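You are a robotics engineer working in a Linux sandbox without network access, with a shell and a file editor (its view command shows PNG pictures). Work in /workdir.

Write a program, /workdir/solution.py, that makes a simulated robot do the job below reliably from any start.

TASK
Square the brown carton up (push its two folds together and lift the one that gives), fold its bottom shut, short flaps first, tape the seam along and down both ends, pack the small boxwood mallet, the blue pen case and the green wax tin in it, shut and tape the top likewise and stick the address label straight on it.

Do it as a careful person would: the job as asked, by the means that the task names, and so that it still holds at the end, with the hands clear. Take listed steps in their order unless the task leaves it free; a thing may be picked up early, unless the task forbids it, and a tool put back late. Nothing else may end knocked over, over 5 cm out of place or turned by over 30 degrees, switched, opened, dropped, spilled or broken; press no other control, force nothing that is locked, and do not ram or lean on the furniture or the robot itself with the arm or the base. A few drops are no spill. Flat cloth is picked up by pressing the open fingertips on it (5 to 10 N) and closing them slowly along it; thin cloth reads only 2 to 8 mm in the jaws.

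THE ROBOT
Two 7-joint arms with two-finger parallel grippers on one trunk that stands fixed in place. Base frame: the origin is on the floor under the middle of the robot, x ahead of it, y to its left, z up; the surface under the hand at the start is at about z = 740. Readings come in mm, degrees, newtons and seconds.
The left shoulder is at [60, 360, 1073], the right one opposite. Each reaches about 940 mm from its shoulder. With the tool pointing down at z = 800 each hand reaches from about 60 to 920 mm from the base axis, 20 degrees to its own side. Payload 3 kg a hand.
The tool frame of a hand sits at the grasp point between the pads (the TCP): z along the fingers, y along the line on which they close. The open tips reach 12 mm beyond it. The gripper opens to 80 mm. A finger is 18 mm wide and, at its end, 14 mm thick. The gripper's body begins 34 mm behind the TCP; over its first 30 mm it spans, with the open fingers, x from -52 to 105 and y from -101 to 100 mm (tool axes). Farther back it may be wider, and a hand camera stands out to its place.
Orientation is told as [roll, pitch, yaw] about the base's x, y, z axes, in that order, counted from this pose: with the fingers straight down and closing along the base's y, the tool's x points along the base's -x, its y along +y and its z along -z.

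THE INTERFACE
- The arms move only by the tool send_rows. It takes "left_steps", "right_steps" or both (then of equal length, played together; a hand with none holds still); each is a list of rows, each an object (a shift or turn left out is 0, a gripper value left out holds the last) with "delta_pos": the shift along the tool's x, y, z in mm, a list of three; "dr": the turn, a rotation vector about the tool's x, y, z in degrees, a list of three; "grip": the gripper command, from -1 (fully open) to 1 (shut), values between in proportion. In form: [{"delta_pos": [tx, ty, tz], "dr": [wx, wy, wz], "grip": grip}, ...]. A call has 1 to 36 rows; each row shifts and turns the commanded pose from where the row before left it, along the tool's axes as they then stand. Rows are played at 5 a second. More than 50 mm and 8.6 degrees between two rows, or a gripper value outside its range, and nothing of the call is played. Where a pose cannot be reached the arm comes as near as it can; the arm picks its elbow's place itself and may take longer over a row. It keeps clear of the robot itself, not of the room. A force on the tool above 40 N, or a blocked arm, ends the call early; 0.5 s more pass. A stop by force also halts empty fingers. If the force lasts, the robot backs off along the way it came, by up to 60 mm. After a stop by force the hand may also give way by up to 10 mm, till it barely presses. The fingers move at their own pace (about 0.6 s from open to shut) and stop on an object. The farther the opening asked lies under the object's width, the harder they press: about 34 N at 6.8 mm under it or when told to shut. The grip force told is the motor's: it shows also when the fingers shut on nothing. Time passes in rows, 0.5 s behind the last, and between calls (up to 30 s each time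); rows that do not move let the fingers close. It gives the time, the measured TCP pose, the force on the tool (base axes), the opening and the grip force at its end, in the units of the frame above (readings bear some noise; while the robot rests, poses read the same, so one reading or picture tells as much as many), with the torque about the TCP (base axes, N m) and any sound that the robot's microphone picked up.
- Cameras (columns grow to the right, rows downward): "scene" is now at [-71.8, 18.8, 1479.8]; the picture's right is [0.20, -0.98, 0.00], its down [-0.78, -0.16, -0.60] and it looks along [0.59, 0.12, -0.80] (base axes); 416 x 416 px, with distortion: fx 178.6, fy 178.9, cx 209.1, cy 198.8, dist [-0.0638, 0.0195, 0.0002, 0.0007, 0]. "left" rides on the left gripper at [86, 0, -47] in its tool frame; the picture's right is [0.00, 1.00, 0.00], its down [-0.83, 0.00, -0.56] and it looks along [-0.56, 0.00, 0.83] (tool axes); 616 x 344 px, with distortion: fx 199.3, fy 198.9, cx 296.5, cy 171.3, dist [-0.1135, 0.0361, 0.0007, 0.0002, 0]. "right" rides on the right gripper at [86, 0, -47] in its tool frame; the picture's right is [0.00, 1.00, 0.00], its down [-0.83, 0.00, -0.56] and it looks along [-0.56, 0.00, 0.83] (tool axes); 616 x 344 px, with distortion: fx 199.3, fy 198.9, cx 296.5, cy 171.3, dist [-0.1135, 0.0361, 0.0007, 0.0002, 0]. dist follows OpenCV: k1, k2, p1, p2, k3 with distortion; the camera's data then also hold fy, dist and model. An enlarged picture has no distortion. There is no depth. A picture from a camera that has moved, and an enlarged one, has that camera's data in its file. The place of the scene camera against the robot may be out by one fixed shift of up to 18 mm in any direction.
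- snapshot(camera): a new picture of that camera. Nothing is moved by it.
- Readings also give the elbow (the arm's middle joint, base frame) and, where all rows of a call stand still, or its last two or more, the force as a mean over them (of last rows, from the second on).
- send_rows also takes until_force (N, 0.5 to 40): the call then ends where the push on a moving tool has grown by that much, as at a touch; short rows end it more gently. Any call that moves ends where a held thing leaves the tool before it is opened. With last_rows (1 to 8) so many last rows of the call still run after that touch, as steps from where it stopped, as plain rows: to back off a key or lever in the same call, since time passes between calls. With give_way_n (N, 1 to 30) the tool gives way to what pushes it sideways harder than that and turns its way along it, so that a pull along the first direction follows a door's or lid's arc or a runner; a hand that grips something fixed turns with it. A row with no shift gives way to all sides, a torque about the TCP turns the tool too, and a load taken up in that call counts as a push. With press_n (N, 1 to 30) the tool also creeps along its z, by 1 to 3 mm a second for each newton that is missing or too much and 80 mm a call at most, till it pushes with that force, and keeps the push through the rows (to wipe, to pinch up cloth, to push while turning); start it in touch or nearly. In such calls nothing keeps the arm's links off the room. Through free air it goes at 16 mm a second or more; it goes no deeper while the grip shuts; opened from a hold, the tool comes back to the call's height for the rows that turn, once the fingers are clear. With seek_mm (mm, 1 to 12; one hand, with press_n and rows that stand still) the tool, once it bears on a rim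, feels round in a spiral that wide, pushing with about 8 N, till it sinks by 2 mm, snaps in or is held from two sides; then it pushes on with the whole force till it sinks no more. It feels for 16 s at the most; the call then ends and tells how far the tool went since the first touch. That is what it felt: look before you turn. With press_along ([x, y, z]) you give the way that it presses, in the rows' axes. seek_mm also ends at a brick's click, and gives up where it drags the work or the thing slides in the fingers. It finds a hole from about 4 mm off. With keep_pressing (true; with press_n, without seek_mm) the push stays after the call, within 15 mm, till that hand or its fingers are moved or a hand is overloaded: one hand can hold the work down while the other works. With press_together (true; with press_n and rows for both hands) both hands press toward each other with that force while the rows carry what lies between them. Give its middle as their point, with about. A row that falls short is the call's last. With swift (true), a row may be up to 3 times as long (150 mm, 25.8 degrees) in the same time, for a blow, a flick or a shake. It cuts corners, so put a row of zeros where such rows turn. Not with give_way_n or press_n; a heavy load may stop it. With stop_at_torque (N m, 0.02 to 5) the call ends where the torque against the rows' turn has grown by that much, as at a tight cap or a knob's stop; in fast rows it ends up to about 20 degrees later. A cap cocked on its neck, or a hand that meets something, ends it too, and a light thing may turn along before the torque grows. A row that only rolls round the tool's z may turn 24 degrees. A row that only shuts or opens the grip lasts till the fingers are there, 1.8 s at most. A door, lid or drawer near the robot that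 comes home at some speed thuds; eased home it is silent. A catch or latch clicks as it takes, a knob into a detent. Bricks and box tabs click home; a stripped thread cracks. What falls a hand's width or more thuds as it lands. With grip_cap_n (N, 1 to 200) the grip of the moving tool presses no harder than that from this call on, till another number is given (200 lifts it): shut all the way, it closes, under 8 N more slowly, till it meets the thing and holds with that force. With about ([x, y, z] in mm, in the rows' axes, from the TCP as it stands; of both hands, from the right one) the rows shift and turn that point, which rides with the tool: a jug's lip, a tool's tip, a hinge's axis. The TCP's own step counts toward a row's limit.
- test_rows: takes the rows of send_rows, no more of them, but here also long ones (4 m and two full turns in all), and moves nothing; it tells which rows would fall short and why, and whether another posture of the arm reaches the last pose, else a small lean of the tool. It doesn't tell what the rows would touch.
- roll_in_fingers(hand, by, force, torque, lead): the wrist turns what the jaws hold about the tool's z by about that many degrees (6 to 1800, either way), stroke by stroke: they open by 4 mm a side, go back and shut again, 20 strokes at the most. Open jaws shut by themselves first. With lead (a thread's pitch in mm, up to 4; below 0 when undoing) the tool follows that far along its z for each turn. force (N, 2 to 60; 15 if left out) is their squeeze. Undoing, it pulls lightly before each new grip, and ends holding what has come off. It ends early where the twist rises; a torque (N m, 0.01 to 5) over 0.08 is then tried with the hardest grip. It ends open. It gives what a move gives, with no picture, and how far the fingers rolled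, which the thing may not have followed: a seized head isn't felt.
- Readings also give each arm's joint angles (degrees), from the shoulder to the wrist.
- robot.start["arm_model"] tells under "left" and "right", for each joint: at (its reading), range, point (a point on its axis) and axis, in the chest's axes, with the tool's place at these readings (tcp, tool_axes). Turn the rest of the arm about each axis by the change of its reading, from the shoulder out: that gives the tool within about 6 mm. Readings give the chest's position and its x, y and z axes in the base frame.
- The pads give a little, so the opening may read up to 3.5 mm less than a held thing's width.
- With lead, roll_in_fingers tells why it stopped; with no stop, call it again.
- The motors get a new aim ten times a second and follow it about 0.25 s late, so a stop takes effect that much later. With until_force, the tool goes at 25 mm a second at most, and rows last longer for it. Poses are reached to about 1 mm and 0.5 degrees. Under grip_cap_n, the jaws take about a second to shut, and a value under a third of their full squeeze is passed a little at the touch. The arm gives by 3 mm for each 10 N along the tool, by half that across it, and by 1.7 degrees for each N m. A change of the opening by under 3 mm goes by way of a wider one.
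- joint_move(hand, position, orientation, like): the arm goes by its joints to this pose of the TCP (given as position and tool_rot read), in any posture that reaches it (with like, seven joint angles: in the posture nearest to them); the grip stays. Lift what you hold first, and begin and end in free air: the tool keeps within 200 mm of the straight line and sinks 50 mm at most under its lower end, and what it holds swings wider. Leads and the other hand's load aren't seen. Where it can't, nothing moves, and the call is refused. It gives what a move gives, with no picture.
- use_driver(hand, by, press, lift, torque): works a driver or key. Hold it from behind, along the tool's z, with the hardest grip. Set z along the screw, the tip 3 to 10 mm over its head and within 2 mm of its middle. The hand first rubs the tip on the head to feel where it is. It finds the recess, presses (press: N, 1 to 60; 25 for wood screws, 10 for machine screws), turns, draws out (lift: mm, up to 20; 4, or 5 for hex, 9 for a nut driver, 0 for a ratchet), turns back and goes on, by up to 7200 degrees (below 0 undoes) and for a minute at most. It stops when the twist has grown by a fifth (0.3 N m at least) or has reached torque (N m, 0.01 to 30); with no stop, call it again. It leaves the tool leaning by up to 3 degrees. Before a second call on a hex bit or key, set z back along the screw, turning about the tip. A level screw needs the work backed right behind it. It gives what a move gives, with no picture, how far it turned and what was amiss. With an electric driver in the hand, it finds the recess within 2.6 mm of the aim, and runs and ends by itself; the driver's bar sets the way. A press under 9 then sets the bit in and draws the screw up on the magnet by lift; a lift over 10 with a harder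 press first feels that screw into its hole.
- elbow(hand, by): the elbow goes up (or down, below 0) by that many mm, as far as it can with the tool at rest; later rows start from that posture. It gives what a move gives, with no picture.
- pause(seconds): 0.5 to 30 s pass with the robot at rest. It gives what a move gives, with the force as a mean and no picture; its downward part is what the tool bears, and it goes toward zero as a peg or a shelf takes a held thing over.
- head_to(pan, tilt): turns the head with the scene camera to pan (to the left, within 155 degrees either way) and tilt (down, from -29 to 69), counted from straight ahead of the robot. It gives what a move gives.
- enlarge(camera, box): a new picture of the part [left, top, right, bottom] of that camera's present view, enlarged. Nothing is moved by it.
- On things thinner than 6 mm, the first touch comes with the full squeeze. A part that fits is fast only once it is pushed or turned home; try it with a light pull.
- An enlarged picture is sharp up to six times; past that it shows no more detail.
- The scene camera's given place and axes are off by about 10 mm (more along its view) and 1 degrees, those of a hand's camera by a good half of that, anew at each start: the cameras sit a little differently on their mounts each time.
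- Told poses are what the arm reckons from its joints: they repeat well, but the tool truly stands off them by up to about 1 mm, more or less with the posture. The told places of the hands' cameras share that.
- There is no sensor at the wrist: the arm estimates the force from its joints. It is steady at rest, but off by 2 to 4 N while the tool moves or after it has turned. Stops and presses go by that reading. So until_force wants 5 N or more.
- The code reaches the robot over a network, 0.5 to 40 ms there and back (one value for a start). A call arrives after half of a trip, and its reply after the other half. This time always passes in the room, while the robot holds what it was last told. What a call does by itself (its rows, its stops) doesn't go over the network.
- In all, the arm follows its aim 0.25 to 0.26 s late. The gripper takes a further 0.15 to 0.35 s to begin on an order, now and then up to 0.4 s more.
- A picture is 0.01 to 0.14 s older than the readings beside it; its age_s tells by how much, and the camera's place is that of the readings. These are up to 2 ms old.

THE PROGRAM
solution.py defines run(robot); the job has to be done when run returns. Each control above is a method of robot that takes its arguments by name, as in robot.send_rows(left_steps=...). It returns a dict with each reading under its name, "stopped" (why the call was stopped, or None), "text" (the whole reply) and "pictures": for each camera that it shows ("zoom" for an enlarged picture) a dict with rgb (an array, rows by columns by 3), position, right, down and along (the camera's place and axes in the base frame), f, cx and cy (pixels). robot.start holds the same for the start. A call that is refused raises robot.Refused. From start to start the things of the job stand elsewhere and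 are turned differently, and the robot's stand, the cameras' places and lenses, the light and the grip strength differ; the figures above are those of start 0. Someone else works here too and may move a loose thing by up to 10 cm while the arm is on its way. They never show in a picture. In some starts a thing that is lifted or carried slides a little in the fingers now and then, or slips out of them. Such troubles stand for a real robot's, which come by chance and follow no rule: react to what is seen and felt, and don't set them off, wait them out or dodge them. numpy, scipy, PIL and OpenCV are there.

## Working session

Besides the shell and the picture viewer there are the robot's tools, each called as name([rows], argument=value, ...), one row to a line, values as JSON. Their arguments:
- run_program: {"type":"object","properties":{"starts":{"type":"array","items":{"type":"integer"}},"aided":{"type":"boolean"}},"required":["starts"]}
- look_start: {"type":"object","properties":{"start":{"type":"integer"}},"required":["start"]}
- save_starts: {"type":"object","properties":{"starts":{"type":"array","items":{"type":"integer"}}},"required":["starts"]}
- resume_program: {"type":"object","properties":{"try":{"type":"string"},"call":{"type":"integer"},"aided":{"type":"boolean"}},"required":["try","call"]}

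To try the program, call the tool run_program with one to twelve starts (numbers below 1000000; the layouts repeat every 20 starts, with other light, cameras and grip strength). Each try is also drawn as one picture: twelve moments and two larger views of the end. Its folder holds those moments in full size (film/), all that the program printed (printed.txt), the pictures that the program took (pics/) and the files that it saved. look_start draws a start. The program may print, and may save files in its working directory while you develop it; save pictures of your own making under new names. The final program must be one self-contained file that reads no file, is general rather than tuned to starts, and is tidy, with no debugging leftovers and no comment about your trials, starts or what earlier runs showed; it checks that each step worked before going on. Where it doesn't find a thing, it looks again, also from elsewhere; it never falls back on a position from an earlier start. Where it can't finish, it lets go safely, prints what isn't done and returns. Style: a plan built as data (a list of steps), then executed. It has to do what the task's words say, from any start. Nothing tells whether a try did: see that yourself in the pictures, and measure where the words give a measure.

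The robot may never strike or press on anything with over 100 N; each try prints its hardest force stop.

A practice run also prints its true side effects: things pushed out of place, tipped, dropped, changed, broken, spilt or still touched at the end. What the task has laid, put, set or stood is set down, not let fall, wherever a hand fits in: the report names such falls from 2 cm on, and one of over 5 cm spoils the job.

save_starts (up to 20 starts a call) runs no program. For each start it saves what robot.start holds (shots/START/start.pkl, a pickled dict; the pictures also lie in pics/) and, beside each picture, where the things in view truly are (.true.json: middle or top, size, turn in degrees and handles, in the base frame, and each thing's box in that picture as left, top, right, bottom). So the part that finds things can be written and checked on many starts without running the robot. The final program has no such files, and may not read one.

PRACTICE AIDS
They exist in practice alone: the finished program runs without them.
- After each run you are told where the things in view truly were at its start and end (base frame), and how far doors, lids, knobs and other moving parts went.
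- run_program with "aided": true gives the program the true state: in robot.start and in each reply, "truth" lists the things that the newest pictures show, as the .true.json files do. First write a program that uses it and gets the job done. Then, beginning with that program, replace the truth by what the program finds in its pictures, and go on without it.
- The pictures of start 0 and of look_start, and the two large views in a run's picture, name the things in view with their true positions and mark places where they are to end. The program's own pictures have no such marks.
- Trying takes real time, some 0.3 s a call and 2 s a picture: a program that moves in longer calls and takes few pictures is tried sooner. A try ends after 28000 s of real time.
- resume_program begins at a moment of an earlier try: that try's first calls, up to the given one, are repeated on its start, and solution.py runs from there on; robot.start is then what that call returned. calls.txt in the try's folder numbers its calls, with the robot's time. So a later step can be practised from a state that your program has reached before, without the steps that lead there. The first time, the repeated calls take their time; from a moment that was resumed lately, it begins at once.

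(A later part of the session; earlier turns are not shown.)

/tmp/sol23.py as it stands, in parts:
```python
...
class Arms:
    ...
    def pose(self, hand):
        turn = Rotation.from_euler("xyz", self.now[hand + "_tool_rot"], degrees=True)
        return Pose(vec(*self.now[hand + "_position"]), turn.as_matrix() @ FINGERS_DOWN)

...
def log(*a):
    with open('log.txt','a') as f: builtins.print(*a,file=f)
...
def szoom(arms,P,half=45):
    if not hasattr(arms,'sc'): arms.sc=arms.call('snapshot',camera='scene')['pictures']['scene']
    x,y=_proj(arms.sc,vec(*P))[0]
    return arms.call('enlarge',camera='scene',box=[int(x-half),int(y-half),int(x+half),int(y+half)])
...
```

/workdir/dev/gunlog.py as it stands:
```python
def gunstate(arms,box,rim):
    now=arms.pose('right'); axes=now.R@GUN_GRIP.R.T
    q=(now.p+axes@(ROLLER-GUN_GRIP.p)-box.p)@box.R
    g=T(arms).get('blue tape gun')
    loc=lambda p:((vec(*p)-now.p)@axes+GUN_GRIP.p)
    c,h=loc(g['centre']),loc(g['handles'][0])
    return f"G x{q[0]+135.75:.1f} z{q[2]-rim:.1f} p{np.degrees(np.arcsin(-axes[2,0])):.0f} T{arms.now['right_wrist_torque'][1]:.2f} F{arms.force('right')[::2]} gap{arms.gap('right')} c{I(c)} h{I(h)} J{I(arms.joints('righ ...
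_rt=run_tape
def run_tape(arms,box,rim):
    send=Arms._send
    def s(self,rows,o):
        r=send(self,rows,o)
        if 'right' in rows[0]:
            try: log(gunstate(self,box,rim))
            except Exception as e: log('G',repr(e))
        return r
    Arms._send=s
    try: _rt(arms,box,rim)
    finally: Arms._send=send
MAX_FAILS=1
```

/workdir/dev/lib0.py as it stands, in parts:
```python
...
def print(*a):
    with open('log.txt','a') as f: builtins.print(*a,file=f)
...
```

View /workdir/runs/087_start9/label.png

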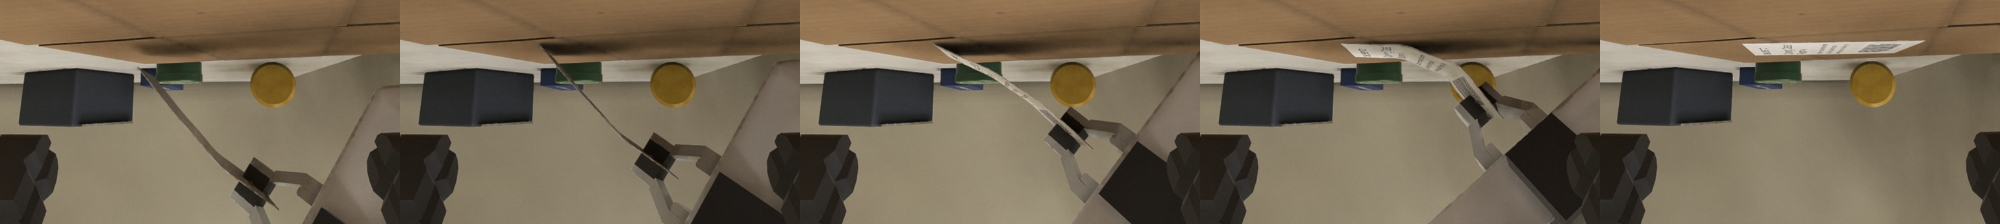

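```bash
cd /workdir && ls runs/087_start4/pics runs/087_start14/pics; cat runs/087_start4/log.txt | cut -c1-150 | tail -20; grep -c heard runs/086_start*/replies.jsonl; cat dev/dbg.py | cut -c1-220
```

```text
runs/087_start14/pics:
000_left.json
000_left.png
000_right.json
000_right.png
000_scene.json
000_scene.png
003_scene.json
003_scene.png
021_right.json
021_right.png
022_zoom.json
022_zoom.png
024_right.json
024_right.png
025_zoom.json
025_zoom.png
027_right.json
027_right.png
028_zoom.json
028_zoom.png
031_right.json
031_right.png
032_zoom.json
032_zoom.png

runs/087_start4/pics:
000_left.json
000_left.png
000_right.json
000_right.png
000_scene.json
000_scene.png
003_scene.json
003_scene.png
021_right.json
021_right.png
022_zoom.json
022_zoom.png
024_right.json
024_right.png
025_zoom.json
025_zoom.png
027_right.json
027_right.png
028_zoom.json
028_zoom.png
031_right.json
031_right.png
032_zoom.json
032_zoom.png
8 take_label t14 l[692,310,824] F[-1,-1,3] g36 
9 take_label t17 l[719,305,829] F[-9,-1,13] g3 
10 take_label t21 l[713,306,900] F[0,0,2] g0 
11 take_label t22 l[694,310,979] F[-2,-1,3] g0 
12 swing t27 r[420,-350,1120] F[0,-2,2] g80 q[11,-36,-8,145,-5,71,-113] 
13 hover t28 r[644,-194,1001] F[2,-2,2] g80 
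14 _run t30 r[646,-193,811] F[1,-2,1] g80 
15 g t34 l[612,-21,887] F[-1,0,2] g0 
16 g t36 l[611,-21,844] F[-1,0,3] g0 
   L [22,44,61] 48 [-23,43,104]
19 g t37 l[610,-21,829] F[0,-1,4] g0 
   L [24,44,49] 43 [-23,42,89]
22 g t39 l[601,-21,812] F[-1,0,3] g0 
   L [20,44,40] 30 [-33,43,72]
25 g t40 l[592,-22,795] F[0,0,1] g0 
   L [10,43,31] 11 [-41,42,55]
28 hover t42 r[644,-194,1001] F[1,-1,0] g80 
29 hover t45 r[673,-41,1002] F[1,-4,4] g24 
30 g t46 r[698,-29,891] F[1,-4,3] g24 
FAIL crash Failed('the right hand fell 119 mm short') ['_run:2152', 'lay_label:1412', 'g:2150', 'go:289', 'move:286']
runs/086_start20/replies.jsonl:20
runs/086_start21/replies.jsonl:16
runs/086_start23/replies.jsonl:0
runs/086_start24/replies.jsonl:16
runs/086_start25/replies.jsonl:15
runs/086_start26/replies.jsonl:18
runs/086_start27/replies.jsonl:8
runs/086_start30/replies.jsonl:18
runs/086_start32/replies.jsonl:15
runs/086_start35/replies.jsonl:16
runs/086_start37/replies.jsonl:16
runs/086_start39/replies.jsonl:16


# ======== DEV ONLY
import builtins, json
def log(*a):
    with open('log.txt','a') as f: builtins.print(*a,file=f)
_call=Arms.call
def T(arms): return {t['name'].replace('brown carton ',''):t for t in arms.now.get('truth',[])}
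def I(v): return str(np.round(v).astype(int).tolist()).replace(' ','')
def call(self,name,**k):
    import inspect
    r=_call(self,name,**k); self.n=getattr(self,'n',0)+1
    with open('replies.jsonl','a') as f: f.write(json.dumps({'call':name,**{k:v for k,v in r.items() if k not in('pictures','text')},'tail':r['text'].split('head pan, tilt')[-1]},default=str)+'\n')
    if name in('snapshot','enlarge'): return r
    fn=[f.function for f in inspect.stack(0)[1:] if f.function not in('_send','try_move','move','go','shift','grip','both','wait','call')][0]
    l=self.now; t=T(self); s=f"{self.n} {fn[:12]} t{l['clock']:.0f}"
    for h in HANDS:
        if h+'_steps' in k or k.get('hand')==h: s+=f" {h[0]}{I(l[h+'_position'])} F{I(l[h+'_wrist_force'])} g{l[h+'_finger_gap']:.0f}"
        elif np.linalg.norm(l[h+'_wrist_force'])>6: s+=f" {h[0]}F{I(l[h+'_wrist_force'])}"
        q=np.array(l[h+'_joint angles']); m=self.model[h]
        if (h+'_steps' in k and np.minimum(q-m.range[:,0],m.range[:,1]-q).min()<4) or k.get('hand')==h: s+=' q'+I(q)
    old=getattr(self,'seen',{}); new={}
    if 'brown carton' in t: c=t['brown carton']; new['C']=f"{I(c['centre'])}y{c['yaw']:.0f}t{c['tilt']:.0f}"
    for n in sorted(t):
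        if 'now' in t[n] and n not in('back wall','right wall'): new[''.join(w[0] for w in n.split()[:2])]=f":{t[n]['now']:.0f}"
    for h in HANDS:
        held=getattr(self,'held',{}); self.held=held
        if l[h+'_finger_force']>5:
            c=[(np.linalg.norm(t[n]['centre']-self.pose(h).p),n) for n,_ in NAMES.values() if n in t and 'label' not in n]
            if c and min(c)[0]<75:
                n=min(c)[1]; v=(t[n]['centre']-self.pose(h).p)@self.pose(h).R
                if h not in held or np.linalg.norm(v-held[h])>2.5: s+=f" {'IN' if h not in held else 'SLID'}{I(v)}"; held[h]=v
        else: held.pop(h,None)
    s+=''.join(f' {a}{b}' for a,b in new.items() if old.get(a)!=b); self.seen={**old,**new}
    tail=[x for x in r['text'].split('head pan, tilt')[-1].split('\n')[1:] if not x.startswith('stops so far')]
    log(s,' / '.join(tail)[:200])
    return r
Arms.call=call
_init=Arms.__init__
def init(self,robot):
    if 'arm_model' not in robot.start: robot.start['arm_model']=ARM_MODEL
    _init(self,robot)
Arms.__init__=init
def truth(arms,cam='scene'): arms.call('snapshot',camera=cam); return T(arms)
def true_box(arms):
    t=truth(arms); c=t['brown carton']; yaw=wrap(c['yaw'],180)
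    if 'inside' in t: return Place(*t['inside']['top'][:2],yaw)
    p=Place(*c['centre'][:2],c['yaw']).moved(y=-86.6 if c['centre'][2]<830 else 86.6); return Place(p.x,p.y,yaw)
def _proj(c,P):
    P=np.atleast_2d(P)-c['position']; x=P@c['right']/(P@c['along']); y=P@c['down']/(P@c['along'])
    if 'dist' in c:
        k1,k2,p1,p2,k3=c['dist']; r2=x*x+y*y; g=1+k1*r2+k2*r2*r2
        x,y=x*g,y*g
    return np.c_[c['cx']+c['f']*x,c['cy']+c.get('fy',c['f'])*y]
def szoom(arms,P,half=45):
    if not hasattr(arms,'sc'): arms.sc=arms.call('snapshot',camera='scene')['pictures']['scene']
    x,y=_proj(arms.sc,vec(*P))[0]
    return arms.call('enlarge',camera='scene',box=[int(x-half),int(y-half),int(x+half),int(y+half)])
def true_things(arms,cam='scene'):
    t=truth(arms,cam); out={}
    for k,n,d in(('pen case','blue pen case',0),('tin','green wax tin',0),('mallet','small boxwood mallet',90),('feeder','address label',90),('gun','blue tape gun',0)):
        if n in t: out[k]=Place(*t[n]['centre'][:2],t[n]['yaw']+d)
    return out
def show(arms,cam='scene'):
    t=truth(arms,cam)
    log('   ',*[f"{n.split()[-1]}{I(v['centre'])}y{v['yaw']:.0f}t{v['tilt']:.0f}" for n,v in t.items() if 'tilt' in v])
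def cam_pose(target,along,dist,down):
    a=unit(along); r=unit(np.cross(down,a)); d=np.cross(a,r)
    R=Rotation.from_matrix(np.c_[r,d,a]@np.c_[vec(0,1,0),vec(-.829,0,-.559),vec(-.559,0,.829)].T).as_matrix()
    return Pose(vec(*target)-a*dist-R@vec(86,0,-47),R)
def hzoom(arms,h,k=2,at=(300,172)):
    w,hh=308/k,172/k
    return arms.call('enlarge',camera=h,box=[int(at[0]-w),int(at[1]-hh),int(at[0]+w),int(at[1]+hh)])
import pickle
_look=Eye.look
def look(self,*a,**k):
    import inspect
    v=_look(self,*a,**k)
    with open('views.pkl','ab') as f: pickle.dump(dict(tag=getattr(self,'tag',None),fn=[x.function for x in inspect.stack(0)[1:5]],picture=v.picture,error=self.error,truth=T(self.arms),hands={h:tuple(self.arms.pose(h))[:
    return v
Eye.look=look
NAMES={'pen case':('blue pen case',0),'tin':('green wax tin',0),'mallet':('small boxwood mallet',90),'feeder':('address label',90),'gun':('blue tape gun',0)}
def places(t):
    o={k:Place(*t[n]['centre'][:2],t[n]['yaw']+d) for k,(n,d) in NAMES.items() if n in t}
    if 'inside' in t: o['flat carton']=Place(*t['inside']['top'][:2],t['inside']['yaw']+90).moved(45,-85)
    if 'leaflet' in t: o['leaflet']=Place(*t['leaflet']['centre'][:2],t['leaflet']['yaw']+90).moved(-96.5)
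    return o
Place.__repr__=lambda p:f"({p.x:.0f},{p.y:.0f},{p.yaw:.0f})"
def diff(p,q): return f"[{p.x-q.x:.1f},{p.y-q.y:.1f},{wrap(p.yaw-q.yaw,180):.1f}]"
def seen(arms,name,place,share,old):
    t=T(arms); P=places(t)
    if name=='box':
        P={}
        if 'brown carton' in t:
            c=t['brown carton']; P['box']=Place(*c['centre'][:2],c['yaw']).moved(y=-86.6 if c['centre'][2]<830 else 86.6)
    log('  seen',name,place,'%.2f'%share,'moved',diff(place,old),'err',diff(place,P[name]) if name in P else '?')

def peek(arms,cam,tag,view=None):
    pic=view.picture if view else arms.picture(cam)
    with open('hand.pkl','ab') as f: pickle.dump(dict(tag=tag,cam=cam,picture=pic,truth=T(arms),hands={h:tuple(arms.pose(h))[:2]+(arms.gap(h),) for h in HANDS},n=arms.n,eye=EYES.get(cam)),f)
    if tag.startswith('laid'): log('   ',*[f"{n.split()[-1]}{I(v['centre'])}y{v['yaw']:.0f}t{v['tilt']:.0f}" for n,v in T(arms).items() if n in('brown carton','blue pen case','green wax tin','small boxwood mallet')])
EYES={}
_hi=HandEye.__init__; _hl=HandEye.look
def hi(self,arms,hand): _hi(self,arms,hand); EYES[hand]=(self.shift,self.table_colour)
def hl(self,*a): v=_hl(self); peek(self.arms,self.hand,'look',v); return v
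HandEye.__init__=hi; HandEye.look=hl
class Halt(Exception): pass
FAILS=[]; MAX_FAILS=9
def failed(job,title,e):
    import traceback; log('FAIL',title,repr(e)[:200],[f'{f.name}:{f.lineno}' for f in traceback.extract_tb(e.__traceback__)[1:] if f.name not in('move','go','both')])
    dump(job,'FAIL '+title); FAILS.append(e)
    if len(FAILS)>=MAX_FAILS: raise Halt
_attempt=attempt
def attempt(job,*a): dump(job,*a); return _attempt(job,*a)
def dump(job,*a):
    state={k:v for k,v in vars(job).items() if k not in('arms','table','last_hold')}
    def plain(v):
        if isinstance(v,Place): return ('P',v.x,v.y,v.yaw)
        if isinstance(v,Spots): return ('S',*map(plain,v))
        if isinstance(v,dict): return {k:plain(x) for k,x in v.items()}
        return v
    if job.table:
        with open('state.pkl','ab') as f: pickle.dump(dict(n=job.arms.n,title=a[0],state=plain(state),table=plain({k:v for k,v in vars(job.table).items() if k not in('arms','eye','eyes','view')}),error=job.table.eye.erro
_run=run
def run(robot):
    try: _run(robot)
    except Halt: pass
    except Exception as e:
        import traceback; log('FAIL crash',repr(e)[:200],[f'{f.name}:{f.lineno}' for f in traceback.extract_tb(e.__traceback__)[1:]])
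def far_look(arms,box,rim):
    p=box(Pose(vec(150,45,rim+110),tool_axes(unit((1,-.7,0)),0),80)); hover(arms,300,right=p); arms.go('right',p,dwell=2)
    c=arms.picture('right'); x,y=_proj(c,box.at((124,0,rim-30)))[0]; x=np.clip(x,104,512); y=np.clip(y,58,286)
    cv2.imwrite(f'far_{rim:.0f}.png',hzoom(arms,'right',3,(x,y))['pictures']['zoom']['rgb'][...,::-1]); park(arms)
```

```bash
cd /workdir && python3 -c "
import cv2,numpy as np
r=[np.hstack([cv2.resize(cv2.imread(f'runs/087_start{s}/pics/{n}_zoom.png'),(400,224))[::-1] for n in ('022','025','028','032')]) for s in (4,14)]
cv2.imwrite('view/l.png',np.vstack(r))"; grep -o 'heard: [a-z, ]*' runs/086_start2*/replies.jsonl | sort | uniq -c; dev/resume 086_start23 'tape the bottom' 'tape the bottom' dev/gunlog.py; ls runs | grep start23; for d in runs/*start23; do echo $d $(grep -c heard $d/replies.jsonl); done
```

```text
     15 runs/086_start20/replies.jsonl:heard: rip
      2 runs/086_start20/replies.jsonl:heard: rip, rip, rip
      1 runs/086_start20/replies.jsonl:heard: rip, snap, rip
      2 runs/086_start20/replies.jsonl:heard: snap
     11 runs/086_start21/replies.jsonl:heard: rip
      2 runs/086_start21/replies.jsonl:heard: rip, rip, rip
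      1 runs/086_start21/replies.jsonl:heard: rip, snap, rip
      2 runs/086_start21/replies.jsonl:heard: snap
     11 runs/086_start24/replies.jsonl:heard: rip
      2 runs/086_start24/replies.jsonl:heard: rip, rip, rip
      1 runs/086_start24/replies.jsonl:heard: rip, snap, rip
      2 runs/086_start24/replies.jsonl:heard: snap
      7 runs/086_start25/replies.jsonl:heard: rip
      2 runs/086_start25/replies.jsonl:heard: rip, rip
      2 runs/086_start25/replies.jsonl:heard: rip, rip, rip
      1 runs/086_start25/replies.jsonl:heard: rip, snap, rip
      2 runs/086_start25/replies.jsonl:heard: snap
      1 runs/086_start25/replies.jsonl:heard: snap, rip
     11 runs/086_start26/replies.jsonl:heard: rip
      2 runs/086_start26/replies.jsonl:heard: rip, rip, rip
      1 runs/086_start26/replies.jsonl:heard: rip, snap, rip
      2 runs/086_start26/replies.jsonl:heard: snap
      1 runs/086_start26/replies.jsonl:heard: snap, rip
      1 runs/086_start26/replies.jsonl:heard: thud
      6 runs/086_start27/replies.jsonl:heard: rip
      1 runs/086_start27/replies.jsonl:heard: rip, rip, rip
      1 runs/086_start27/replies.jsonl:heard: snap
call 187
086_start23
runs/086_start23 0
```

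View /workdir/view/l.png

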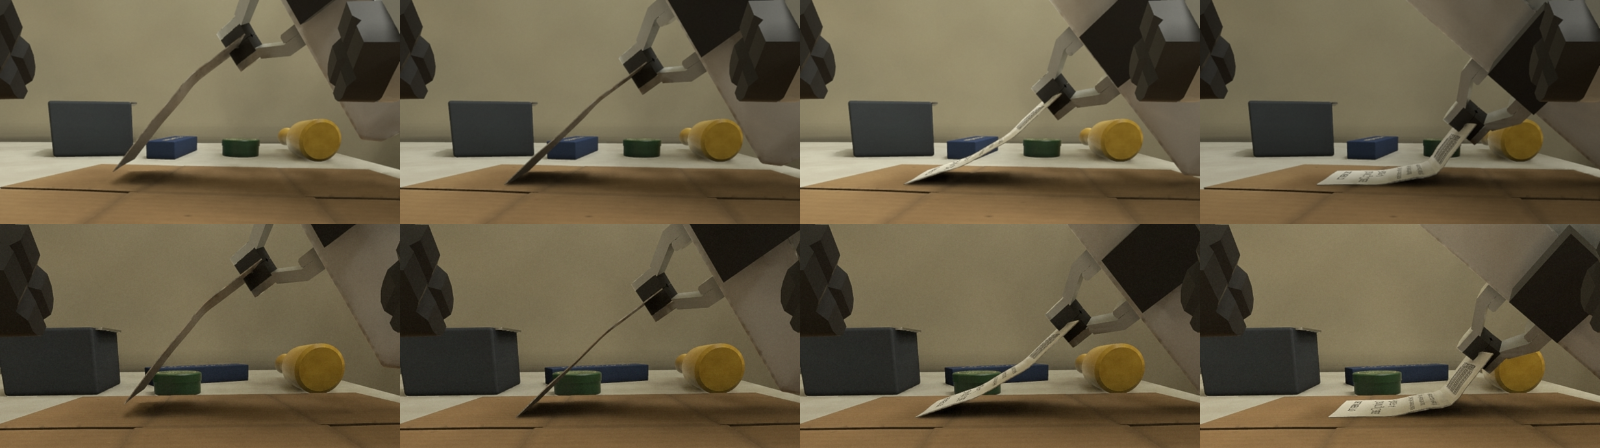

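resume_program(try="086_start23", call=187, aided=true)

```text
start 23: the program ran to its end; ended at 459 s after 20 calls; force stops 0; side effects: order box back bottom is still touched; order box front bottom is still touched; picture: runs/088_start23/film.png
truly, at the start (base frame, mm): brown carton middle [399.0, 3.0, 742.0], turned -65.0 degrees; small boxwood mallet middle [374.0, 316.0, 765.0], turned 25.0 degrees; brown carton inside top [359.0, -15.0, 828.0], turned -65.0 degrees; blue pen case middle [525.0, 265.0, 752.0], turned 113.0 degrees; green wax tin middle [652.0, 94.0, 752.0], turned -110.0 degrees; address label middle [645.0, 288.0, 815.0], turned -107.0 degrees; label feeder middle [670.0, 280.0, 777.0], turned -107.0 degrees; brown carton back top flap middle [555.0, -112.0, 752.0], turned to 0.0 degrees (shut 90.0, open 0.0); leaflet middle [865.0, -251.0, 873.0], turned -88.0 degrees; brown carton back wall middle [470.0, -151.0, 752.0], turned to 178.0 degrees (shut 90.0, open 0.0); brown carton left top flap middle [466.0, 73.0, 749.0], turned to 0.0 degrees (shut 90.0, open 0.0); brown carton front top flap middle [484.0, 42.0, 742.0], turned to 0.0 degrees (shut 90.0, open 0.0); blue tape gun middle [554.0, -400.0, 769.0], turned 20.0 degrees; brown carton back bottom flap middle [384.0, -190.0, 752.0], turned to 0.0 degrees (shut 90.0, open 0.0); brown carton left wall middle [385.0, 35.0, 749.0], turned to 2.0 degrees (shut 90.0, open 0.0)
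truly, at the end (base frame, mm): brown carton middle [551.0, 43.0, 877.0], turned 178.0 degrees; small boxwood mallet middle [374.0, 316.0, 765.0], turned 25.0 degrees; brown carton inside top [548.0, -43.0, 922.0], turned 178.0 degrees; blue pen case middle [428.0, 435.0, 752.0], turned 152.0 degrees; green wax tin middle [552.0, 394.0, 752.0], turned -110.0 degrees; address label middle [645.0, 288.0, 815.0], turned -107.0 degrees; brown carton right bottom flap middle [469.0, -41.0, 924.0], turned to 89.6 degrees (shut 90.0, open 0.0); brown carton front bottom flap middle [549.0, 0.0, 929.0], turned to 87.8 degrees (shut 90.0, open 0.0); brown carton right wall middle [426.0, -40.0, 876.0], turned to 89.9 degrees (shut 90.0, open 0.0); brown carton back bottom flap middle [547.0, -87.0, 929.0], turned to 87.8 degrees (shut 90.0, open 0.0); brown carton back wall middle [546.0, -130.0, 877.0], turned to 90.1 degrees (shut 90.0, open 0.0); blue tape gun middle [548.0, -416.0, 769.0], turned 17.0 degrees; brown carton left bottom flap middle [627.0, -46.0, 924.0], turned to 89.6 degrees (shut 90.0, open 0.0); brown carton right top flap middle [427.0, -40.0, 786.0], turned to 0.2 degrees (shut 90.0, open 0.0); brown carton front top flap middle [551.0, 44.0, 783.0], turned to -0.3 degrees (shut 90.0, open 0.0); brown carton back top flap middle [546.0, -128.0, 783.0], turned to 3.1 degrees (shut 90.0, open 0.0)
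truly, parts that move: brown carton back top flap turns from 90 (shut) to 0 (open) degrees: 0 at the start, -0.5 to 3.4 on the way, 3.1 at the end; brown carton back wall turns from 90 (shut) to 0 (open) degrees: 178 at the start, 45 to 178 on the way, 90.1 at the end; brown carton left top flap turns from 90 (shut) to 0 (open) degrees: 0 at the start, 0 to 0 on the way, 0 at the end; brown carton front top flap turns from 90 (shut) to 0 (open) degrees: 0 at the start, -0.7 to 2.7 on the way, -0.3 at the end; brown carton back bottom flap turns from 90 (shut) to 0 (open) degrees: 0 at the start, -49.5 to 90.3 on the way, 87.8 at the end; brown carton left wall turns from 90 (shut) to 0 (open) degrees: 2 at the start, 2 to 135 on the way, 89.9 at the end; brown carton front bottom flap turns from 90 (shut) to 0 (open) degrees: 0 at the start, -49.5 to 90.3 on the way, 87.8 at the end; brown carton left bottom flap turns from 90 (shut) to 0 (open) degrees: 0 at the start, 0 to 107.5 on the way, 89.6 at the end
```

```bash
cd /workdir && sed 's/ [a-z][a-z]:-\?[0-9]*//g' runs/088_start23/log.txt | cut -c1-190 | tail -22; grep -v "^ *[0-9]* hover" runs/086_start26/log.txt | sed 's/ [a-z][a-z]:-\?[0-9]*//g' | sed -n '/== stick/,$p' | cut -c1-150 | head -50
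```

```text
== tape the bottom
  states 0.54 0.29 0.36 0.76 0.80 (90, 90) 0.00
  seen box (549,-40,-2) 0.80 moved [0.5,-0.0,0.0] err [-0.1,-0.4,-0.6]
  tape [[0.43, 0.52, 0.38, 0.44, 0.44], [-0.02, 0.06, -0.08, -0.02, -0.01]]
  seen gun (553,-399,20) 0.97 moved [-0.0,0.0,0.0] err [-1.1,1.0,0.0]
192 swing t433 l[419,350,1118] F[6,-2,-1] g80 q[-10,-36,9,146,6,70,66] C[551,47,876]y179t90 
193 hover t436 l[478,-38,1038] F[1,2,-1] g80 
194 swing t438 l[477,-38,1038] F[1,2,0] g80 q[2,1,45,128,-31,37,68] 
  confirm taped card [0.1,0.6,0.3] 0.55
196 press_flaps t442 l[477,-39,943] F[-2,1,16] g61 C[551,45,876]y178t90 
197 swing t444 lF[-1,0,17] r[419,-351,1120] F[-1,0,-1] g80 q[8,-36,-5,145,-4,70,-29] C[551,44,876]y178t90 
198 hover t446 lF[-1,1,18] r[519,-430,1040] F[-1,-2,0] g52 
199 take_gun t447 lF[-1,1,17] r[519,-429,828] F[-1,-1,0] g52 
  confirm blue [-0.2,-2.0,-0.1] 0.60
201 take_gun t451 lF[-1,2,16] r[518,-428,774] F[0,0,0] g26 
202 take_gun t452 lF[-1,2,16] r[534,-423,773] F[-1,0,-1] g26 
203 take_gun t455 lF[0,2,16] r[538,-421,773] F[-2,-2,0] g22 IN[-27,17,4] 
204 grasp t455 lF[0,2,16] r[538,-421,773] F[-2,-1,0] g22 
206 tape_seam t457 lF[-1,2,16] r[538,-422,794] F[0,-2,-5] g22 
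207 tape_seam t459 lF[2,2,9] r[539,-422,899] F[-2,-1,0] g0 C[551,43,877]y178t90 stopped in row 7 (right hand): the held thing left the tool; the commanded pose is now the measured one
FAIL tape the bottom Failed('stopped in row 7 (right hand): the held thing left the tool; the commanded pose is now the measured one') ['tape:1869', 'tape_seam:1017']
== stick the label on
  states 0.51 0.24 0.31 0.79 0.90 (90, 90) 0.00
  seen box (552,-3,8) 0.90 moved [0.9,0.1,-0.1] err [0.1,-0.5,0.5]
  label [3.9,18.7,-0.0] 0.29
  seen feeder (736,172,-18) 0.96 moved [-0.0,0.0,0.0] err [-2.5,-0.4,0.2]
652 swing t1237 l[660,196,961] F[4,-3,0] g80 q[16,14,3,126,-113,34,27] 
653 take_label t1238 l[660,196,869] F[4,-4,1] g36 
  confirm label [168.5,158.5,17.8] 0.33
FAIL stick the label on Failed('it is no longer where it was seen') ['label:1926', 'take_label:1389', 'confirm:688']
655 let_go t1241 l[660,196,869] F[4,-4,0] g56 r[420,-350,1120] F[1,-4,-2] g80 
656 let_go t1243 l[639,190,906] F[4,-4,0] g56 r[419,-349,1170] F[0,-4,-2] g80 
659 swing t1248 l[488,300,1094] F[7,-3,0] g80 q[-5,-25,20,143,-16,57,20] 
  states 0.51 0.23 0.30 0.79 0.90 (90, 90) 0.00
  seen box (551,-4,8) 0.90 moved [-1.0,-0.1,0.0] err [-0.9,-0.6,0.6]
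  label [5.1,18.8,-0.0] 0.25
  seen feeder (736,172,-18) 0.96 moved [0.0,-0.0,0.0] err [-2.4,-0.4,0.3]
664 swing t1255 l[659,196,960] F[4,-5,1] g80 q[18,14,2,126,-113,34,28] 
665 take_label t1257 l[659,196,869] F[3,-4,2] g36 
  confirm label [0.0,0.0,0.0] 0.00
667 take_label t1258 l[659,196,825] F[3,-5,2] g36 
668 take_label t1262 l[684,188,829] F[-5,0,15] g0 
669 take_label t1265 l[678,190,900] F[4,-4,0] g0 
670 take_label t1267 l[659,196,979] F[5,-3,1] g0 
671 lay_label t1270 l[524,36,936] F[4,-4,1] g0 
  confirm taped card [2.8,-0.1,-0.2] 0.39
673 lay_label t1274 l[505,34,887] F[6,-3,1] g0 C[538,83,792]y8t90 
675 lay_label t1278 r[592,44,867] F[1,-4,-1] g24 
676 lay_label t1280 lF[4,-4,2] r[592,45,860] F[-4,-6,11] g24 
677 lay_label t1282 l[506,34,887] F[7,-2,0] g14 rF[-3,-6,11] 
678 lay_label t1284 l[481,30,889] F[6,-3,0] g14 rF[-4,-4,9] C[528,84,792]y7t90 
679 lay_label t1285 l[462,88,920] F[3,-3,0] g14 rF[-4,-5,9] 
680 lay_label t1286 r[592,45,867] F[0,-5,0] g24 
681 lay_label t1288 r[609,-112,929] F[0,-5,-2] g24 
684 swing t1293 l[431,284,1098] F[5,-2,1] g80 q[-5,-32,20,144,-2,68,7] 
687 press_label t1296 lF[7,-1,1] r[590,45,865] F[0,-5,-2] g9 
688 press_label t1304 lF[8,-3,2] r[527,37,863] F[1,-4,-2] g9 
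689 press_label t1308 lF[6,-2,1] r[489,32,863] F[0,-5,-2] g9 
690 press_label t1309 lF[6,-2,1] r[489,32,866] F[0,-6,-1] g44 
691 press_label t1317 lF[7,-2,0] r[554,40,863] F[0,-5,-5] g44 C[529,84,792]y7t90 
692 press_label t1321 lF[7,-2,1] r[592,45,863] F[0,-4,-3] g44 C[529,85,792]y7t90 
  states 0.50 0.22 0.30 0.80 0.89 (90, 90) 0.00
  seen box (540,-2,7) 0.89 moved [-10.7,2.0,-0.2] err [0.4,-0.6,0.4]
  label [9.5,19.5,-0.0] 0.23
FAIL stick the label on Failed('the label does not lie straight on the carton') ['label:1933']
696 let_go t1329 l[420,351,1120] F[7,-1,2] g80 r[421,-349,1120] F[-1,-5,-2] g80 
697 let_go t1331 l[420,350,1170] F[7,-2,1] g80 r[421,-349,1169] F[0,-4,-2] g80 
  states 0.51 0.23 0.29 0.80 0.89 (90, 90) 0.00
  seen box (540,-2,7) 0.89 moved [0.1,-0.1,-0.0] err [0.4,-0.7,0.3]
  label [10.2,19.3,-0.2] 0.27
705 swing t1339 lF[7,-1,1] r[420,-350,1120] F[0,-1,0] g80 q[2,-36,0,145,0,70,10] 
```

```bash
cd /workdir && for d in runs/086_start*; do echo -n "$d: "; grep "lay_label" $d/log.txt | sed 's/ [a-z][a-z]:-\?[0-9]*//g' | sed -n '2,7p' | sed 's/^[0-9]* lay_label t[0-9]* //; s/[lr]\[[-0-9,]*\] //; s/y-\?[0-9]*t90//' | tr '\n' '|' | cut -c1-210; echo; done
```

```text
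runs/086_start20: F[2,2,2] g0 |F[2,0,-2] g24 |F[-3,-2,10] g24 |F[2,0,1] g14 rF[-3,-2,10] |F[1,-1,1] g14 rF[-2,-1,10] |F[2,-1,2] g14 rF[-3,-2,10] |

runs/086_start21: F[3,-3,4] g0 |lF[2,-5,3] F[1,4,0] g24 |lF[3,-5,3] F[-3,2,9] g24 |F[2,-5,4] g14 rF[-2,2,9] |F[2,-3,3] g14 rF[-2,2,9] |F[2,-4,4] g14 rF[-3,1,9] |

runs/086_start23: 
runs/086_start24: F[1,1,1] g0 C[568,84,792] |F[4,2,0] g24 |F[1,2,9] g24 |F[-1,2,1] g14 rF[-1,1,10] |F[0,2,1] g14 rF[-1,1,10] |F[0,0,1] g14 rF[2,2,9] |

runs/086_start25: F[-1,3,2] g0 C[547,63,792] |F[2,0,1] g24 |F[-4,-4,17] g24 |F[-1,1,0] g14 rF[-3,-4,16] |F[0,2,1] g14 rF[-4,-4,16] |F[-1,2,1] g14 rF[-2,-3,14] |

runs/086_start26: F[6,-3,1] g0 C[538,83,792] |F[1,-4,-1] g24 |lF[4,-4,2] F[-4,-6,11] g24 |F[7,-2,0] g14 rF[-3,-6,11] |F[6,-3,0] g14 rF[-4,-4,9] C[528,84,792] |F[3,-3,0] g14 rF[-4,-5,9] |

runs/086_start27: 
runs/086_start30: F[2,-4,2] g0 |F[1,0,0] g24 |F[-2,-3,9] g24 |F[2,-2,2] g14 rF[-1,-2,9] |F[2,-1,2] g14 rF[-1,-2,8] |F[2,-1,2] g14 rF[0,-3,9] |

runs/086_start32: F[0,-3,1] g0 |F[-3,-4,-1] g24 |F[-6,-6,6] g24 |F[0,-3,0] g14 rF[-6,-7,6] |F[0,-4,-1] g14 rF[-5,-6,6] |F[0,-5,-1] g14 rF[-6,-7,5] |

runs/086_start35: F[-1,2,0] g0 C[497,143,792] |F[0,-2,-1] g24 |F[-2,-4,8] g24 |F[-3,3,-1] g14 rF[-2,-3,7] |F[-1,0,-2] g14 rF[-1,-3,7] |F[-1,-1,0] g14 rF[-1,-4,7] |

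runs/086_start37: F[0,2,0] g0 |F[3,-2,-1] g24 C[504,73,792] |F[1,-3,6] g24 |F[-1,3,1] g14 rF[1,-3,5] |F[0,3,1] g14 |F[0,3,1] g14 rF[1,-3,5] |

runs/086_start39: F[3,2,-3] g0 |F[0,0,-2] g23 |lF[5,2,-4] F[-6,-3,12] g23 |F[3,2,-3] g14 rF[-6,-2,11] |F[5,0,-3] g14 rF[-6,-3,11] |F[4,1,-4] g14 rF[-6,-4,12] |
```

```bash
cd /workdir && cat > /tmp/a.py <<'E'
import json,sys,numpy as np
for s in sys.argv[1:]:
    R=[json.loads(l) for l in open(f'runs/086_start{s}/replies.jsonl')]
    ns=[int(l.split()[0]) for l in open(f'runs/086_start{s}/log.txt') if ' lay_label t' in l][:9]
    print(s,R[ns[1]-1]['left_tool_rot'])
    for n in ns:
        r=R[n-1]; t={x['name']:x for x in r['truth']}; L=t.get('address label'); C=t.get('brown carton')
        print(' ',n,r['left_position'],r['left_wrist_force'],r['left_wrist_torque'],r['right_position'],L and (L['centre'],L['tilt']),C and C['centre'][0])
E
python3 /tmp/a.py 26 25
```

```text
26 [41.9, 23.5, -62.7]
  671 [523.7, 36.2, 936.0] [4.3, -4.1, 1.4] [0.23, 0.42, 0.54] [419.3, -349.8, 1119.5] ([568.0, 42.0, 890.0], 48) 541.0
  673 [505.3, 33.6, 887.4] [5.5, -2.6, 1.3] [0.22, 0.55, 0.51] [419.3, -349.8, 1119.5] ([557.0, 40.0, 863.0], 7) 538.0
  675 [505.3, 33.6, 886.7] [4.2, -3.7, 1.3] [0.41, 0.38, 0.38] [592.0, 44.5, 866.8] ([557.0, 40.0, 862.0], 5) 538.0
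  676 [504.9, 33.3, 887.1] [4.2, -4.2, 1.5] [0.52, 0.45, 0.4] [591.8, 44.8, 860.0] ([556.0, 40.0, 862.0], 8) 538.0
  677 [506.1, 34.5, 887.0] [7.4, -1.8, 0.3] [0.25, 0.27, 0.28] [592.1, 45.4, 859.8] ([553.0, 40.0, 859.0], 4) 538.0
  678 [481.0, 30.5, 889.0] [6.4, -2.6, 0.2] [0.29, 0.63, 0.37] [591.7, 46.2, 859.3] ([528.0, 37.0, 860.0], 4) 528.0
  679 [462.5, 87.6, 920.0] [3.1, -3.3, -0.4] [0.35, 0.17, 0.26] [591.7, 46.2, 859.3] ([505.0, 93.0, 875.0], 32) 528.0
  680 [462.8, 87.2, 919.7] [3.2, -3.4, 0.3] [0.33, 0.31, 0.23] [592.2, 44.9, 866.9] ([505.0, 93.0, 875.0], 32) 528.0
  681 [463.0, 87.1, 919.7] [3.2, -1.3, 0.9] [0.08, 0.42, 0.11] [609.0, -112.3, 928.8] ([505.0, 93.0, 875.0], 32) 528.0
25 [42.0, 23.5, -64.1]
  620 [530.6, 16.9, 935.8] [-0.3, 2.2, 1.7] [-0.09, 0.59, -0.51] [419.9, -350.1, 1119.3] ([572.0, 21.0, 896.0], 47) 547.0
  622 [512.2, 14.0, 887.4] [-0.9, 3.2, 2.5] [-0.28, 0.19, -0.41] [419.9, -350.1, 1119.3] ([562.0, 19.0, 866.0], 18) 547.0
  624 [512.1, 13.8, 887.0] [-0.9, 1.8, 1.9] [-0.36, 0.23, -0.19] [599.0, 22.9, 865.5] ([562.0, 19.0, 866.0], 17) 547.0
  625 [512.1, 13.9, 887.1] [0.3, 0.8, 0.8] [-0.18, 0.1, -0.25] [599.6, 22.4, 859.7] ([561.0, 19.0, 866.0], 18) 547.0
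  626 [511.8, 13.8, 887.4] [-1.4, 0.6, 0.2] [-0.23, 0.01, -0.19] [599.7, 22.8, 859.6] ([559.0, 19.0, 864.0], 25) 547.0
  627 [487.3, 10.8, 889.1] [0.0, 2.2, 1.3] [-0.24, 0.37, -0.06] [599.8, 22.8, 859.6] ([554.0, 18.0, 847.0], 6) 547.0
  628 [469.0, 69.2, 918.8] [-0.8, 1.7, 1.0] [-0.24, 0.11, -0.47] [599.8, 22.8, 859.6] ([554.0, 18.0, 846.0], 5) 547.0
  629 [469.5, 68.9, 918.6] [-0.7, 2.5, 2.3] [-0.43, 0.21, -0.46] [599.5, 22.2, 865.0] ([554.0, 18.0, 845.0], 0) 547.0
  630 [469.5, 69.0, 918.7] [-0.7, 1.5, 2.1] [-0.37, 0.16, -0.45] [616.5, -135.6, 928.2] ([554.0, 18.0, 845.0], 0) 547.0
```

```bash
cd /workdir && cat > /tmp/t23.py <<'E'
MAX_FAILS=4
_pr=push_roller
def push_roller(arms,at,depths,twists,enough):
    r=_pr(arms,at,depths,twists,enough)
    if len(depths)==3 and 'rip' not in arms.heard:
        log('NO RIP'); szoom(arms,arms.pose('right').p-100*Z,30); arms.heard.append('rip'); return (9,5)
    return r
E
dev/resume 086_start23 'tape the bottom' 'tape the bottom' dev/gunlog.py /tmp/t23.py
```

```text
call 187
```

resume_program(try="086_start23", call=187, aided=true)

```text
start 23: the program ran to its end; ended at 576 s after 89 calls; force stops 0; side effects: none; picture: runs/089_start23/film.png
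truly, at the start (base frame, mm): brown carton middle [399.0, 3.0, 742.0], turned -65.0 degrees; small boxwood mallet middle [374.0, 316.0, 765.0], turned 25.0 degrees; brown carton inside top [359.0, -15.0, 828.0], turned -65.0 degrees; blue pen case middle [525.0, 265.0, 752.0], turned 113.0 degrees; green wax tin middle [652.0, 94.0, 752.0], turned -110.0 degrees; address label middle [645.0, 288.0, 815.0], turned -107.0 degrees; label feeder middle [670.0, 280.0, 777.0], turned -107.0 degrees; brown carton back top flap middle [555.0, -112.0, 752.0], turned to 0.0 degrees (shut 90.0, open 0.0); leaflet middle [865.0, -251.0, 873.0], turned -88.0 degrees; brown carton back wall middle [470.0, -151.0, 752.0], turned to 178.0 degrees (shut 90.0, open 0.0); brown carton left top flap middle [466.0, 73.0, 749.0], turned to 0.0 degrees (shut 90.0, open 0.0); brown carton front top flap middle [484.0, 42.0, 742.0], turned to 0.0 degrees (shut 90.0, open 0.0); blue tape gun middle [554.0, -400.0, 769.0], turned 20.0 degrees; brown carton back bottom flap middle [384.0, -190.0, 752.0], turned to 0.0 degrees (shut 90.0, open 0.0); brown carton left wall middle [385.0, 35.0, 749.0], turned to 2.0 degrees (shut 90.0, open 0.0)
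truly, at the end (base frame, mm): brown carton middle [552.0, 47.0, 876.0], turned 179.0 degrees; small boxwood mallet middle [374.0, 316.0, 765.0], turned 25.0 degrees; brown carton inside top [551.0, -39.0, 921.0], turned 179.0 degrees; blue pen case middle [428.0, 435.0, 752.0], turned 152.0 degrees; green wax tin middle [552.0, 394.0, 752.0], turned -110.0 degrees; address label middle [645.0, 288.0, 815.0], turned -107.0 degrees; brown carton back bottom flap middle [551.0, -83.0, 927.0], turned to 89.9 degrees (shut 90.0, open 0.0); brown carton back wall middle [550.0, -126.0, 876.0], turned to 90.0 degrees (shut 90.0, open 0.0); brown carton right bottom flap middle [473.0, -38.0, 923.0], turned to 90.0 degrees (shut 90.0, open 0.0); blue tape gun middle [546.0, -402.0, 769.0], turned 23.0 degrees; brown carton right wall middle [429.0, -38.0, 876.0], turned to 90.0 degrees (shut 90.0, open 0.0); brown carton front bottom flap middle [552.0, 4.0, 927.0], turned to 90.2 degrees (shut 90.0, open 0.0); brown carton back top flap middle [550.0, -126.0, 783.0], turned to 0.5 degrees (shut 90.0, open 0.0); label feeder middle [670.0, 280.0, 777.0], turned -107.0 degrees
truly, parts that move: brown carton back top flap turns from 90 (shut) to 0 (open) degrees: 0 at the start, 0 to 1.6 on the way, 0.5 at the end; brown carton back wall turns from 90 (shut) to 0 (open) degrees: 178 at the start, 90 to 178 on the way, 90 at the end; brown carton left top flap turns from 90 (shut) to 0 (open) degrees: 0 at the start, 0 to 0 on the way, 0 at the end; brown carton front top flap turns from 90 (shut) to 0 (open) degrees: 0 at the start, 0 to 1.6 on the way, 1.6 at the end; brown carton back bottom flap turns from 90 (shut) to 0 (open) degrees: 0 at the start, 0 to 90.3 on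 the way, 89.9 at the end; brown carton left wall turns from 90 (shut) to 0 (open) degrees: 2 at the start, 2 to 90 on the way, 90 at the end; brown carton right bottom flap turns from 90 (shut) to 0 (open) degrees: 87.4 at the start, 87.4 to 90 on the way, 90 at the end; brown carton front bottom flap turns from 90 (shut) to 0 (open) degrees: 49.8 at the start, 49.8 to 90.3 on the way, 90.2 at the end
```

```bash
cd /workdir; sed 's/ [a-z][a-z]:-\?[0-9]*//g' runs/089_start23/log.txt | grep "^G\|FAIL\|NO RIP\|tape \[\|handle\|SLID\|near" | cut -c1-150 | tail -50
```

```text
G x252.9 z16.2 p70 T0.23 F[-0.2 -4. ] gap21.9 c[0,0,29] h[-93,-18,30] J[113,97,78,30] 
G x252.6 z14.5 p70 T0.20 F[-0.8 -2.9] gap21.9 c[1,0,29] h[-93,-17,30] J[113,97,78,29] 
G x252.9 z13.7 p70 T0.17 F[ 0.4 -3.6] gap21.9 c[0,1,29] h[-93,-17,30] J[113,97,78,29] 
G x253.9 z13.4 p70 T-0.05 F[ 0.8 -1.1] gap21.9 c[1,1,29] h[-93,-17,30] J[113,97,78,29] 
G x202.1 z13.7 p70 T0.18 F[0.9 1.3] gap21.9 c[0,1,29] h[-93,-18,30] J[123,99,78,26]  rip
G x18.6 z13.5 p51 T-0.20 F[0.9 1.4] gap21.9 c[0,0,29] h[-93,-17,29] J[164,114,77,1]  rip, rip, rip
G x-2.4 z-2.5 p35 T0.41 F[ 1.3 -3.4] gap21.9 c[1,0,29] h[-93,-18,30] J[173,122,78,-21] 
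G x-0.1 z-5.6 p36 T0.89 F[-3.3 -4.1] gap21.9 c[0,0,29] h[-92,-17,30] J[172,121,78,-21]  rip
G x1.2 z-5.1 p36 T0.96 F[-4.3 -3.3] gap21.9 c[1,0,29] h[-92,-16,30] J[172,120,78,-20] 
G x3.2 z-5.6 p36 T0.99 F[-4.3 -3.8] gap22.3 c[2,-1,29] h[-93,-15,29] J[172,120,78,-21] 
G x5.6 z-5.5 p36 T1.04 F[-4.9 -4.3] gap22.4 c[1,-1,29] h[-92,-15,30] J[171,120,79,-21] 
G x8.8 z-2.3 p35 T0.97 F[-4.9 -3.4] gap23.0 c[3,-2,29] h[-92,-13,29] J[171,120,79,-23] 
235 s t515 lF[-5,4,13] r[303,-38,1048] F[-4,-1,-4] g24 q[14,-26,17,171,120,79,-24] SLID[-30,14,5] 
G x12.2 z0.8 p33 T0.83 F[-3.6 -4.4] gap23.5 c[3,-3,29] h[-92,-12,29] J[171,120,79,-24] 
G x15.0 z4.0 p32 T0.96 F[-5.5 -3.4] gap23.6 c[3,-4,29] h[-92,-10,29] J[171,120,79,-25] 
G x18.2 z6.8 p30 T1.02 F[-5.  -3.4] gap24.1 c[3,-5,29] h[-91,-8,29] J[171,120,79,-27] 
G x21.8 z11.8 p28 T0.94 F[-3.2 -2.1] gap24.5 c[3,-6,29] h[-92,-6,29] J[171,120,79,-28] 
239 s t519 lF[-5,4,13] r[303,-38,1048] F[-4,0,-5] g25 q[14,-27,18,171,120,79,-30] SLID[-31,11,5] 
G x24.1 z14.9 p27 T0.93 F[-4.  -4.8] gap24.7 c[4,-6,29] h[-92,-6,29] J[171,120,79,-30] 
G x27.3 z18.3 p26 T0.90 F[-4.2 -3.4] gap25.0 c[3,-7,29] h[-91,-4,29] J[171,120,79,-31] 
G x30.1 z22.3 p24 T0.85 F[-2.9 -4.3] gap25.3 c[3,-8,29] h[-92,-2,29] J[171,120,79,-33] 
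G x32.2 z25.6 p22 T0.83 F[-3.5 -5.1] gap25.5 c[3,-9,29] h[-92,0,29] J[171,120,79,-34] 
243 s t524 lF[-5,4,13] r[302,-38,1048] F[-4,-1,-4] g26 q[13,-26,18,171,120,79,-36] SLID[-30,7,5] 
G x34.3 z29.0 p21 T0.81 F[-3.7 -4.1] gap25.8 c[3,-10,29] h[-91,0,29] J[171,120,79,-36] 
G x37.5 z33.4 p19 T0.83 F[-3.3 -3.7] gap26.2 c[3,-10,29] h[-92,3,29] J[171,120,80,-38] 
G x39.9 z37.9 p18 T0.77 F[-2.9 -3.9] gap26.4 c[2,-11,29] h[-92,5,29] J[171,120,79,-39] 
G x41.2 z40.7 p17 T0.77 F[-4.5 -3.8] gap26.4 c[3,-11,29] h[-91,5,29] J[171,120,79,-40] 
247 s t528 lF[-5,4,13] r[303,-38,1048] F[-2,-2,-5] g26 q[13,-27,19,171,120,79,-42] SLID[-29,5,5] 
G x44.1 z46.2 p14 T0.65 F[-2.2 -4.6] gap26.5 c[2,-12,29] h[-91,7,29] J[171,120,79,-42] 
G x45.8 z49.8 p13 T0.75 F[-3.9 -2.1] gap26.9 c[2,-13,29] h[-90,8,29] J[171,120,80,-43] 
G x47.8 z54.4 p12 T0.78 F[-3.4 -3.9] gap26.9 c[2,-14,29] h[-91,10,29] J[171,120,80,-45] 
250 s t531 lF[-6,5,13] r[303,-38,1048] F[-2,0,-4] g27 q[11,-27,20,172,121,80,-46] SLID[-28,2,5] 
G x49.5 z58.9 p10 T0.74 F[-2.  -3.8] gap27.0 c[1,-15,29] h[-90,11,28] J[172,121,80,-46] 
G x51.5 z62.1 p9 T0.72 F[-3.3 -2.2] gap27.2 c[1,-15,29] h[-90,13,29] J[171,121,80,-48] 
G x53.6 z67.4 p7 T0.59 F[-1.5 -2.9] gap27.4 c[0,-17,29] h[-89,14,29] J[171,121,80,-50] 
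G x54.2 z71.7 p6 T0.65 F[-3.7 -3.9] gap27.4 c[1,-18,29] h[-89,16,29] J[172,121,80,-50] 
254 s t536 lF[-6,5,13] r[304,-39,1048] F[-1,-1,-3] g27 q[10,-27,21,171,121,80,-52] SLID[-26,-1,5] 
G x56.0 z76.1 p4 T0.55 F[-1.  -2.9] gap27.4 c[-1,-18,29] h[-88,17,29] J[171,121,80,-52] 
G x56.7 z80.3 p2 T0.63 F[-3.3 -3.3] gap27.4 c[0,-19,29] h[-88,18,29] J[171,121,80,-54] 
G x57.4 z83.3 p1 T0.81 F[-3.1 -3.3] gap27.4 c[0,-19,29] h[-87,19,30] J[171,121,80,-55] 
G x57.1 z85.7 p0 T1.24 F[-6.8 -3.9] gap27.4 c[-1,-19,29] h[-88,20,30] J[172,121,80,-56] 
  near 35 9 36.0 ['rip']
G x58.6 z41.3 p1 T1.34 F[-8.9 -1.9] gap27.4 c[-1,-19,28] h[-87,19,29] J[170,120,82,-65]  rip
G x74.7 z30.0 p11 T1.22 F[-5.7 -5.3] gap27.4 c[-1,-19,29] h[-87,19,29] J[167,117,82,-51] 
G x79.9 z25.3 p16 T0.98 F[-5.2 -3.9] gap27.4 c[-1,-19,29] h[-88,19,29] J[165,116,81,-45]  snap
G x61.0 z22.2 p20 T0.28 F[ 0.8 -2.1] gap27.4 c[-1,-20,29] h[-88,19,29] J[167,117,81,-39] 
263 tape_seam t557 lF[-5,4,-1] r[534,-424,964] F[0,-1,-6] g26 SLID[-25,1,7] 
264 set_gun_down t559 lF[-5,5,-1] r[533,-424,798] F[-1,-2,-4] g25 SLID[-24,3,8] 
265 set_gun_down t561 lF[-4,4,-1] r[533,-424,774] F[2,0,-3] g25 SLID[-25,4,6] 
  tape [[1.24, 1.23, 1.25, 1.25, 1.02], [0.79, 0.78, 0.8, 0.81, 0.57]]
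```

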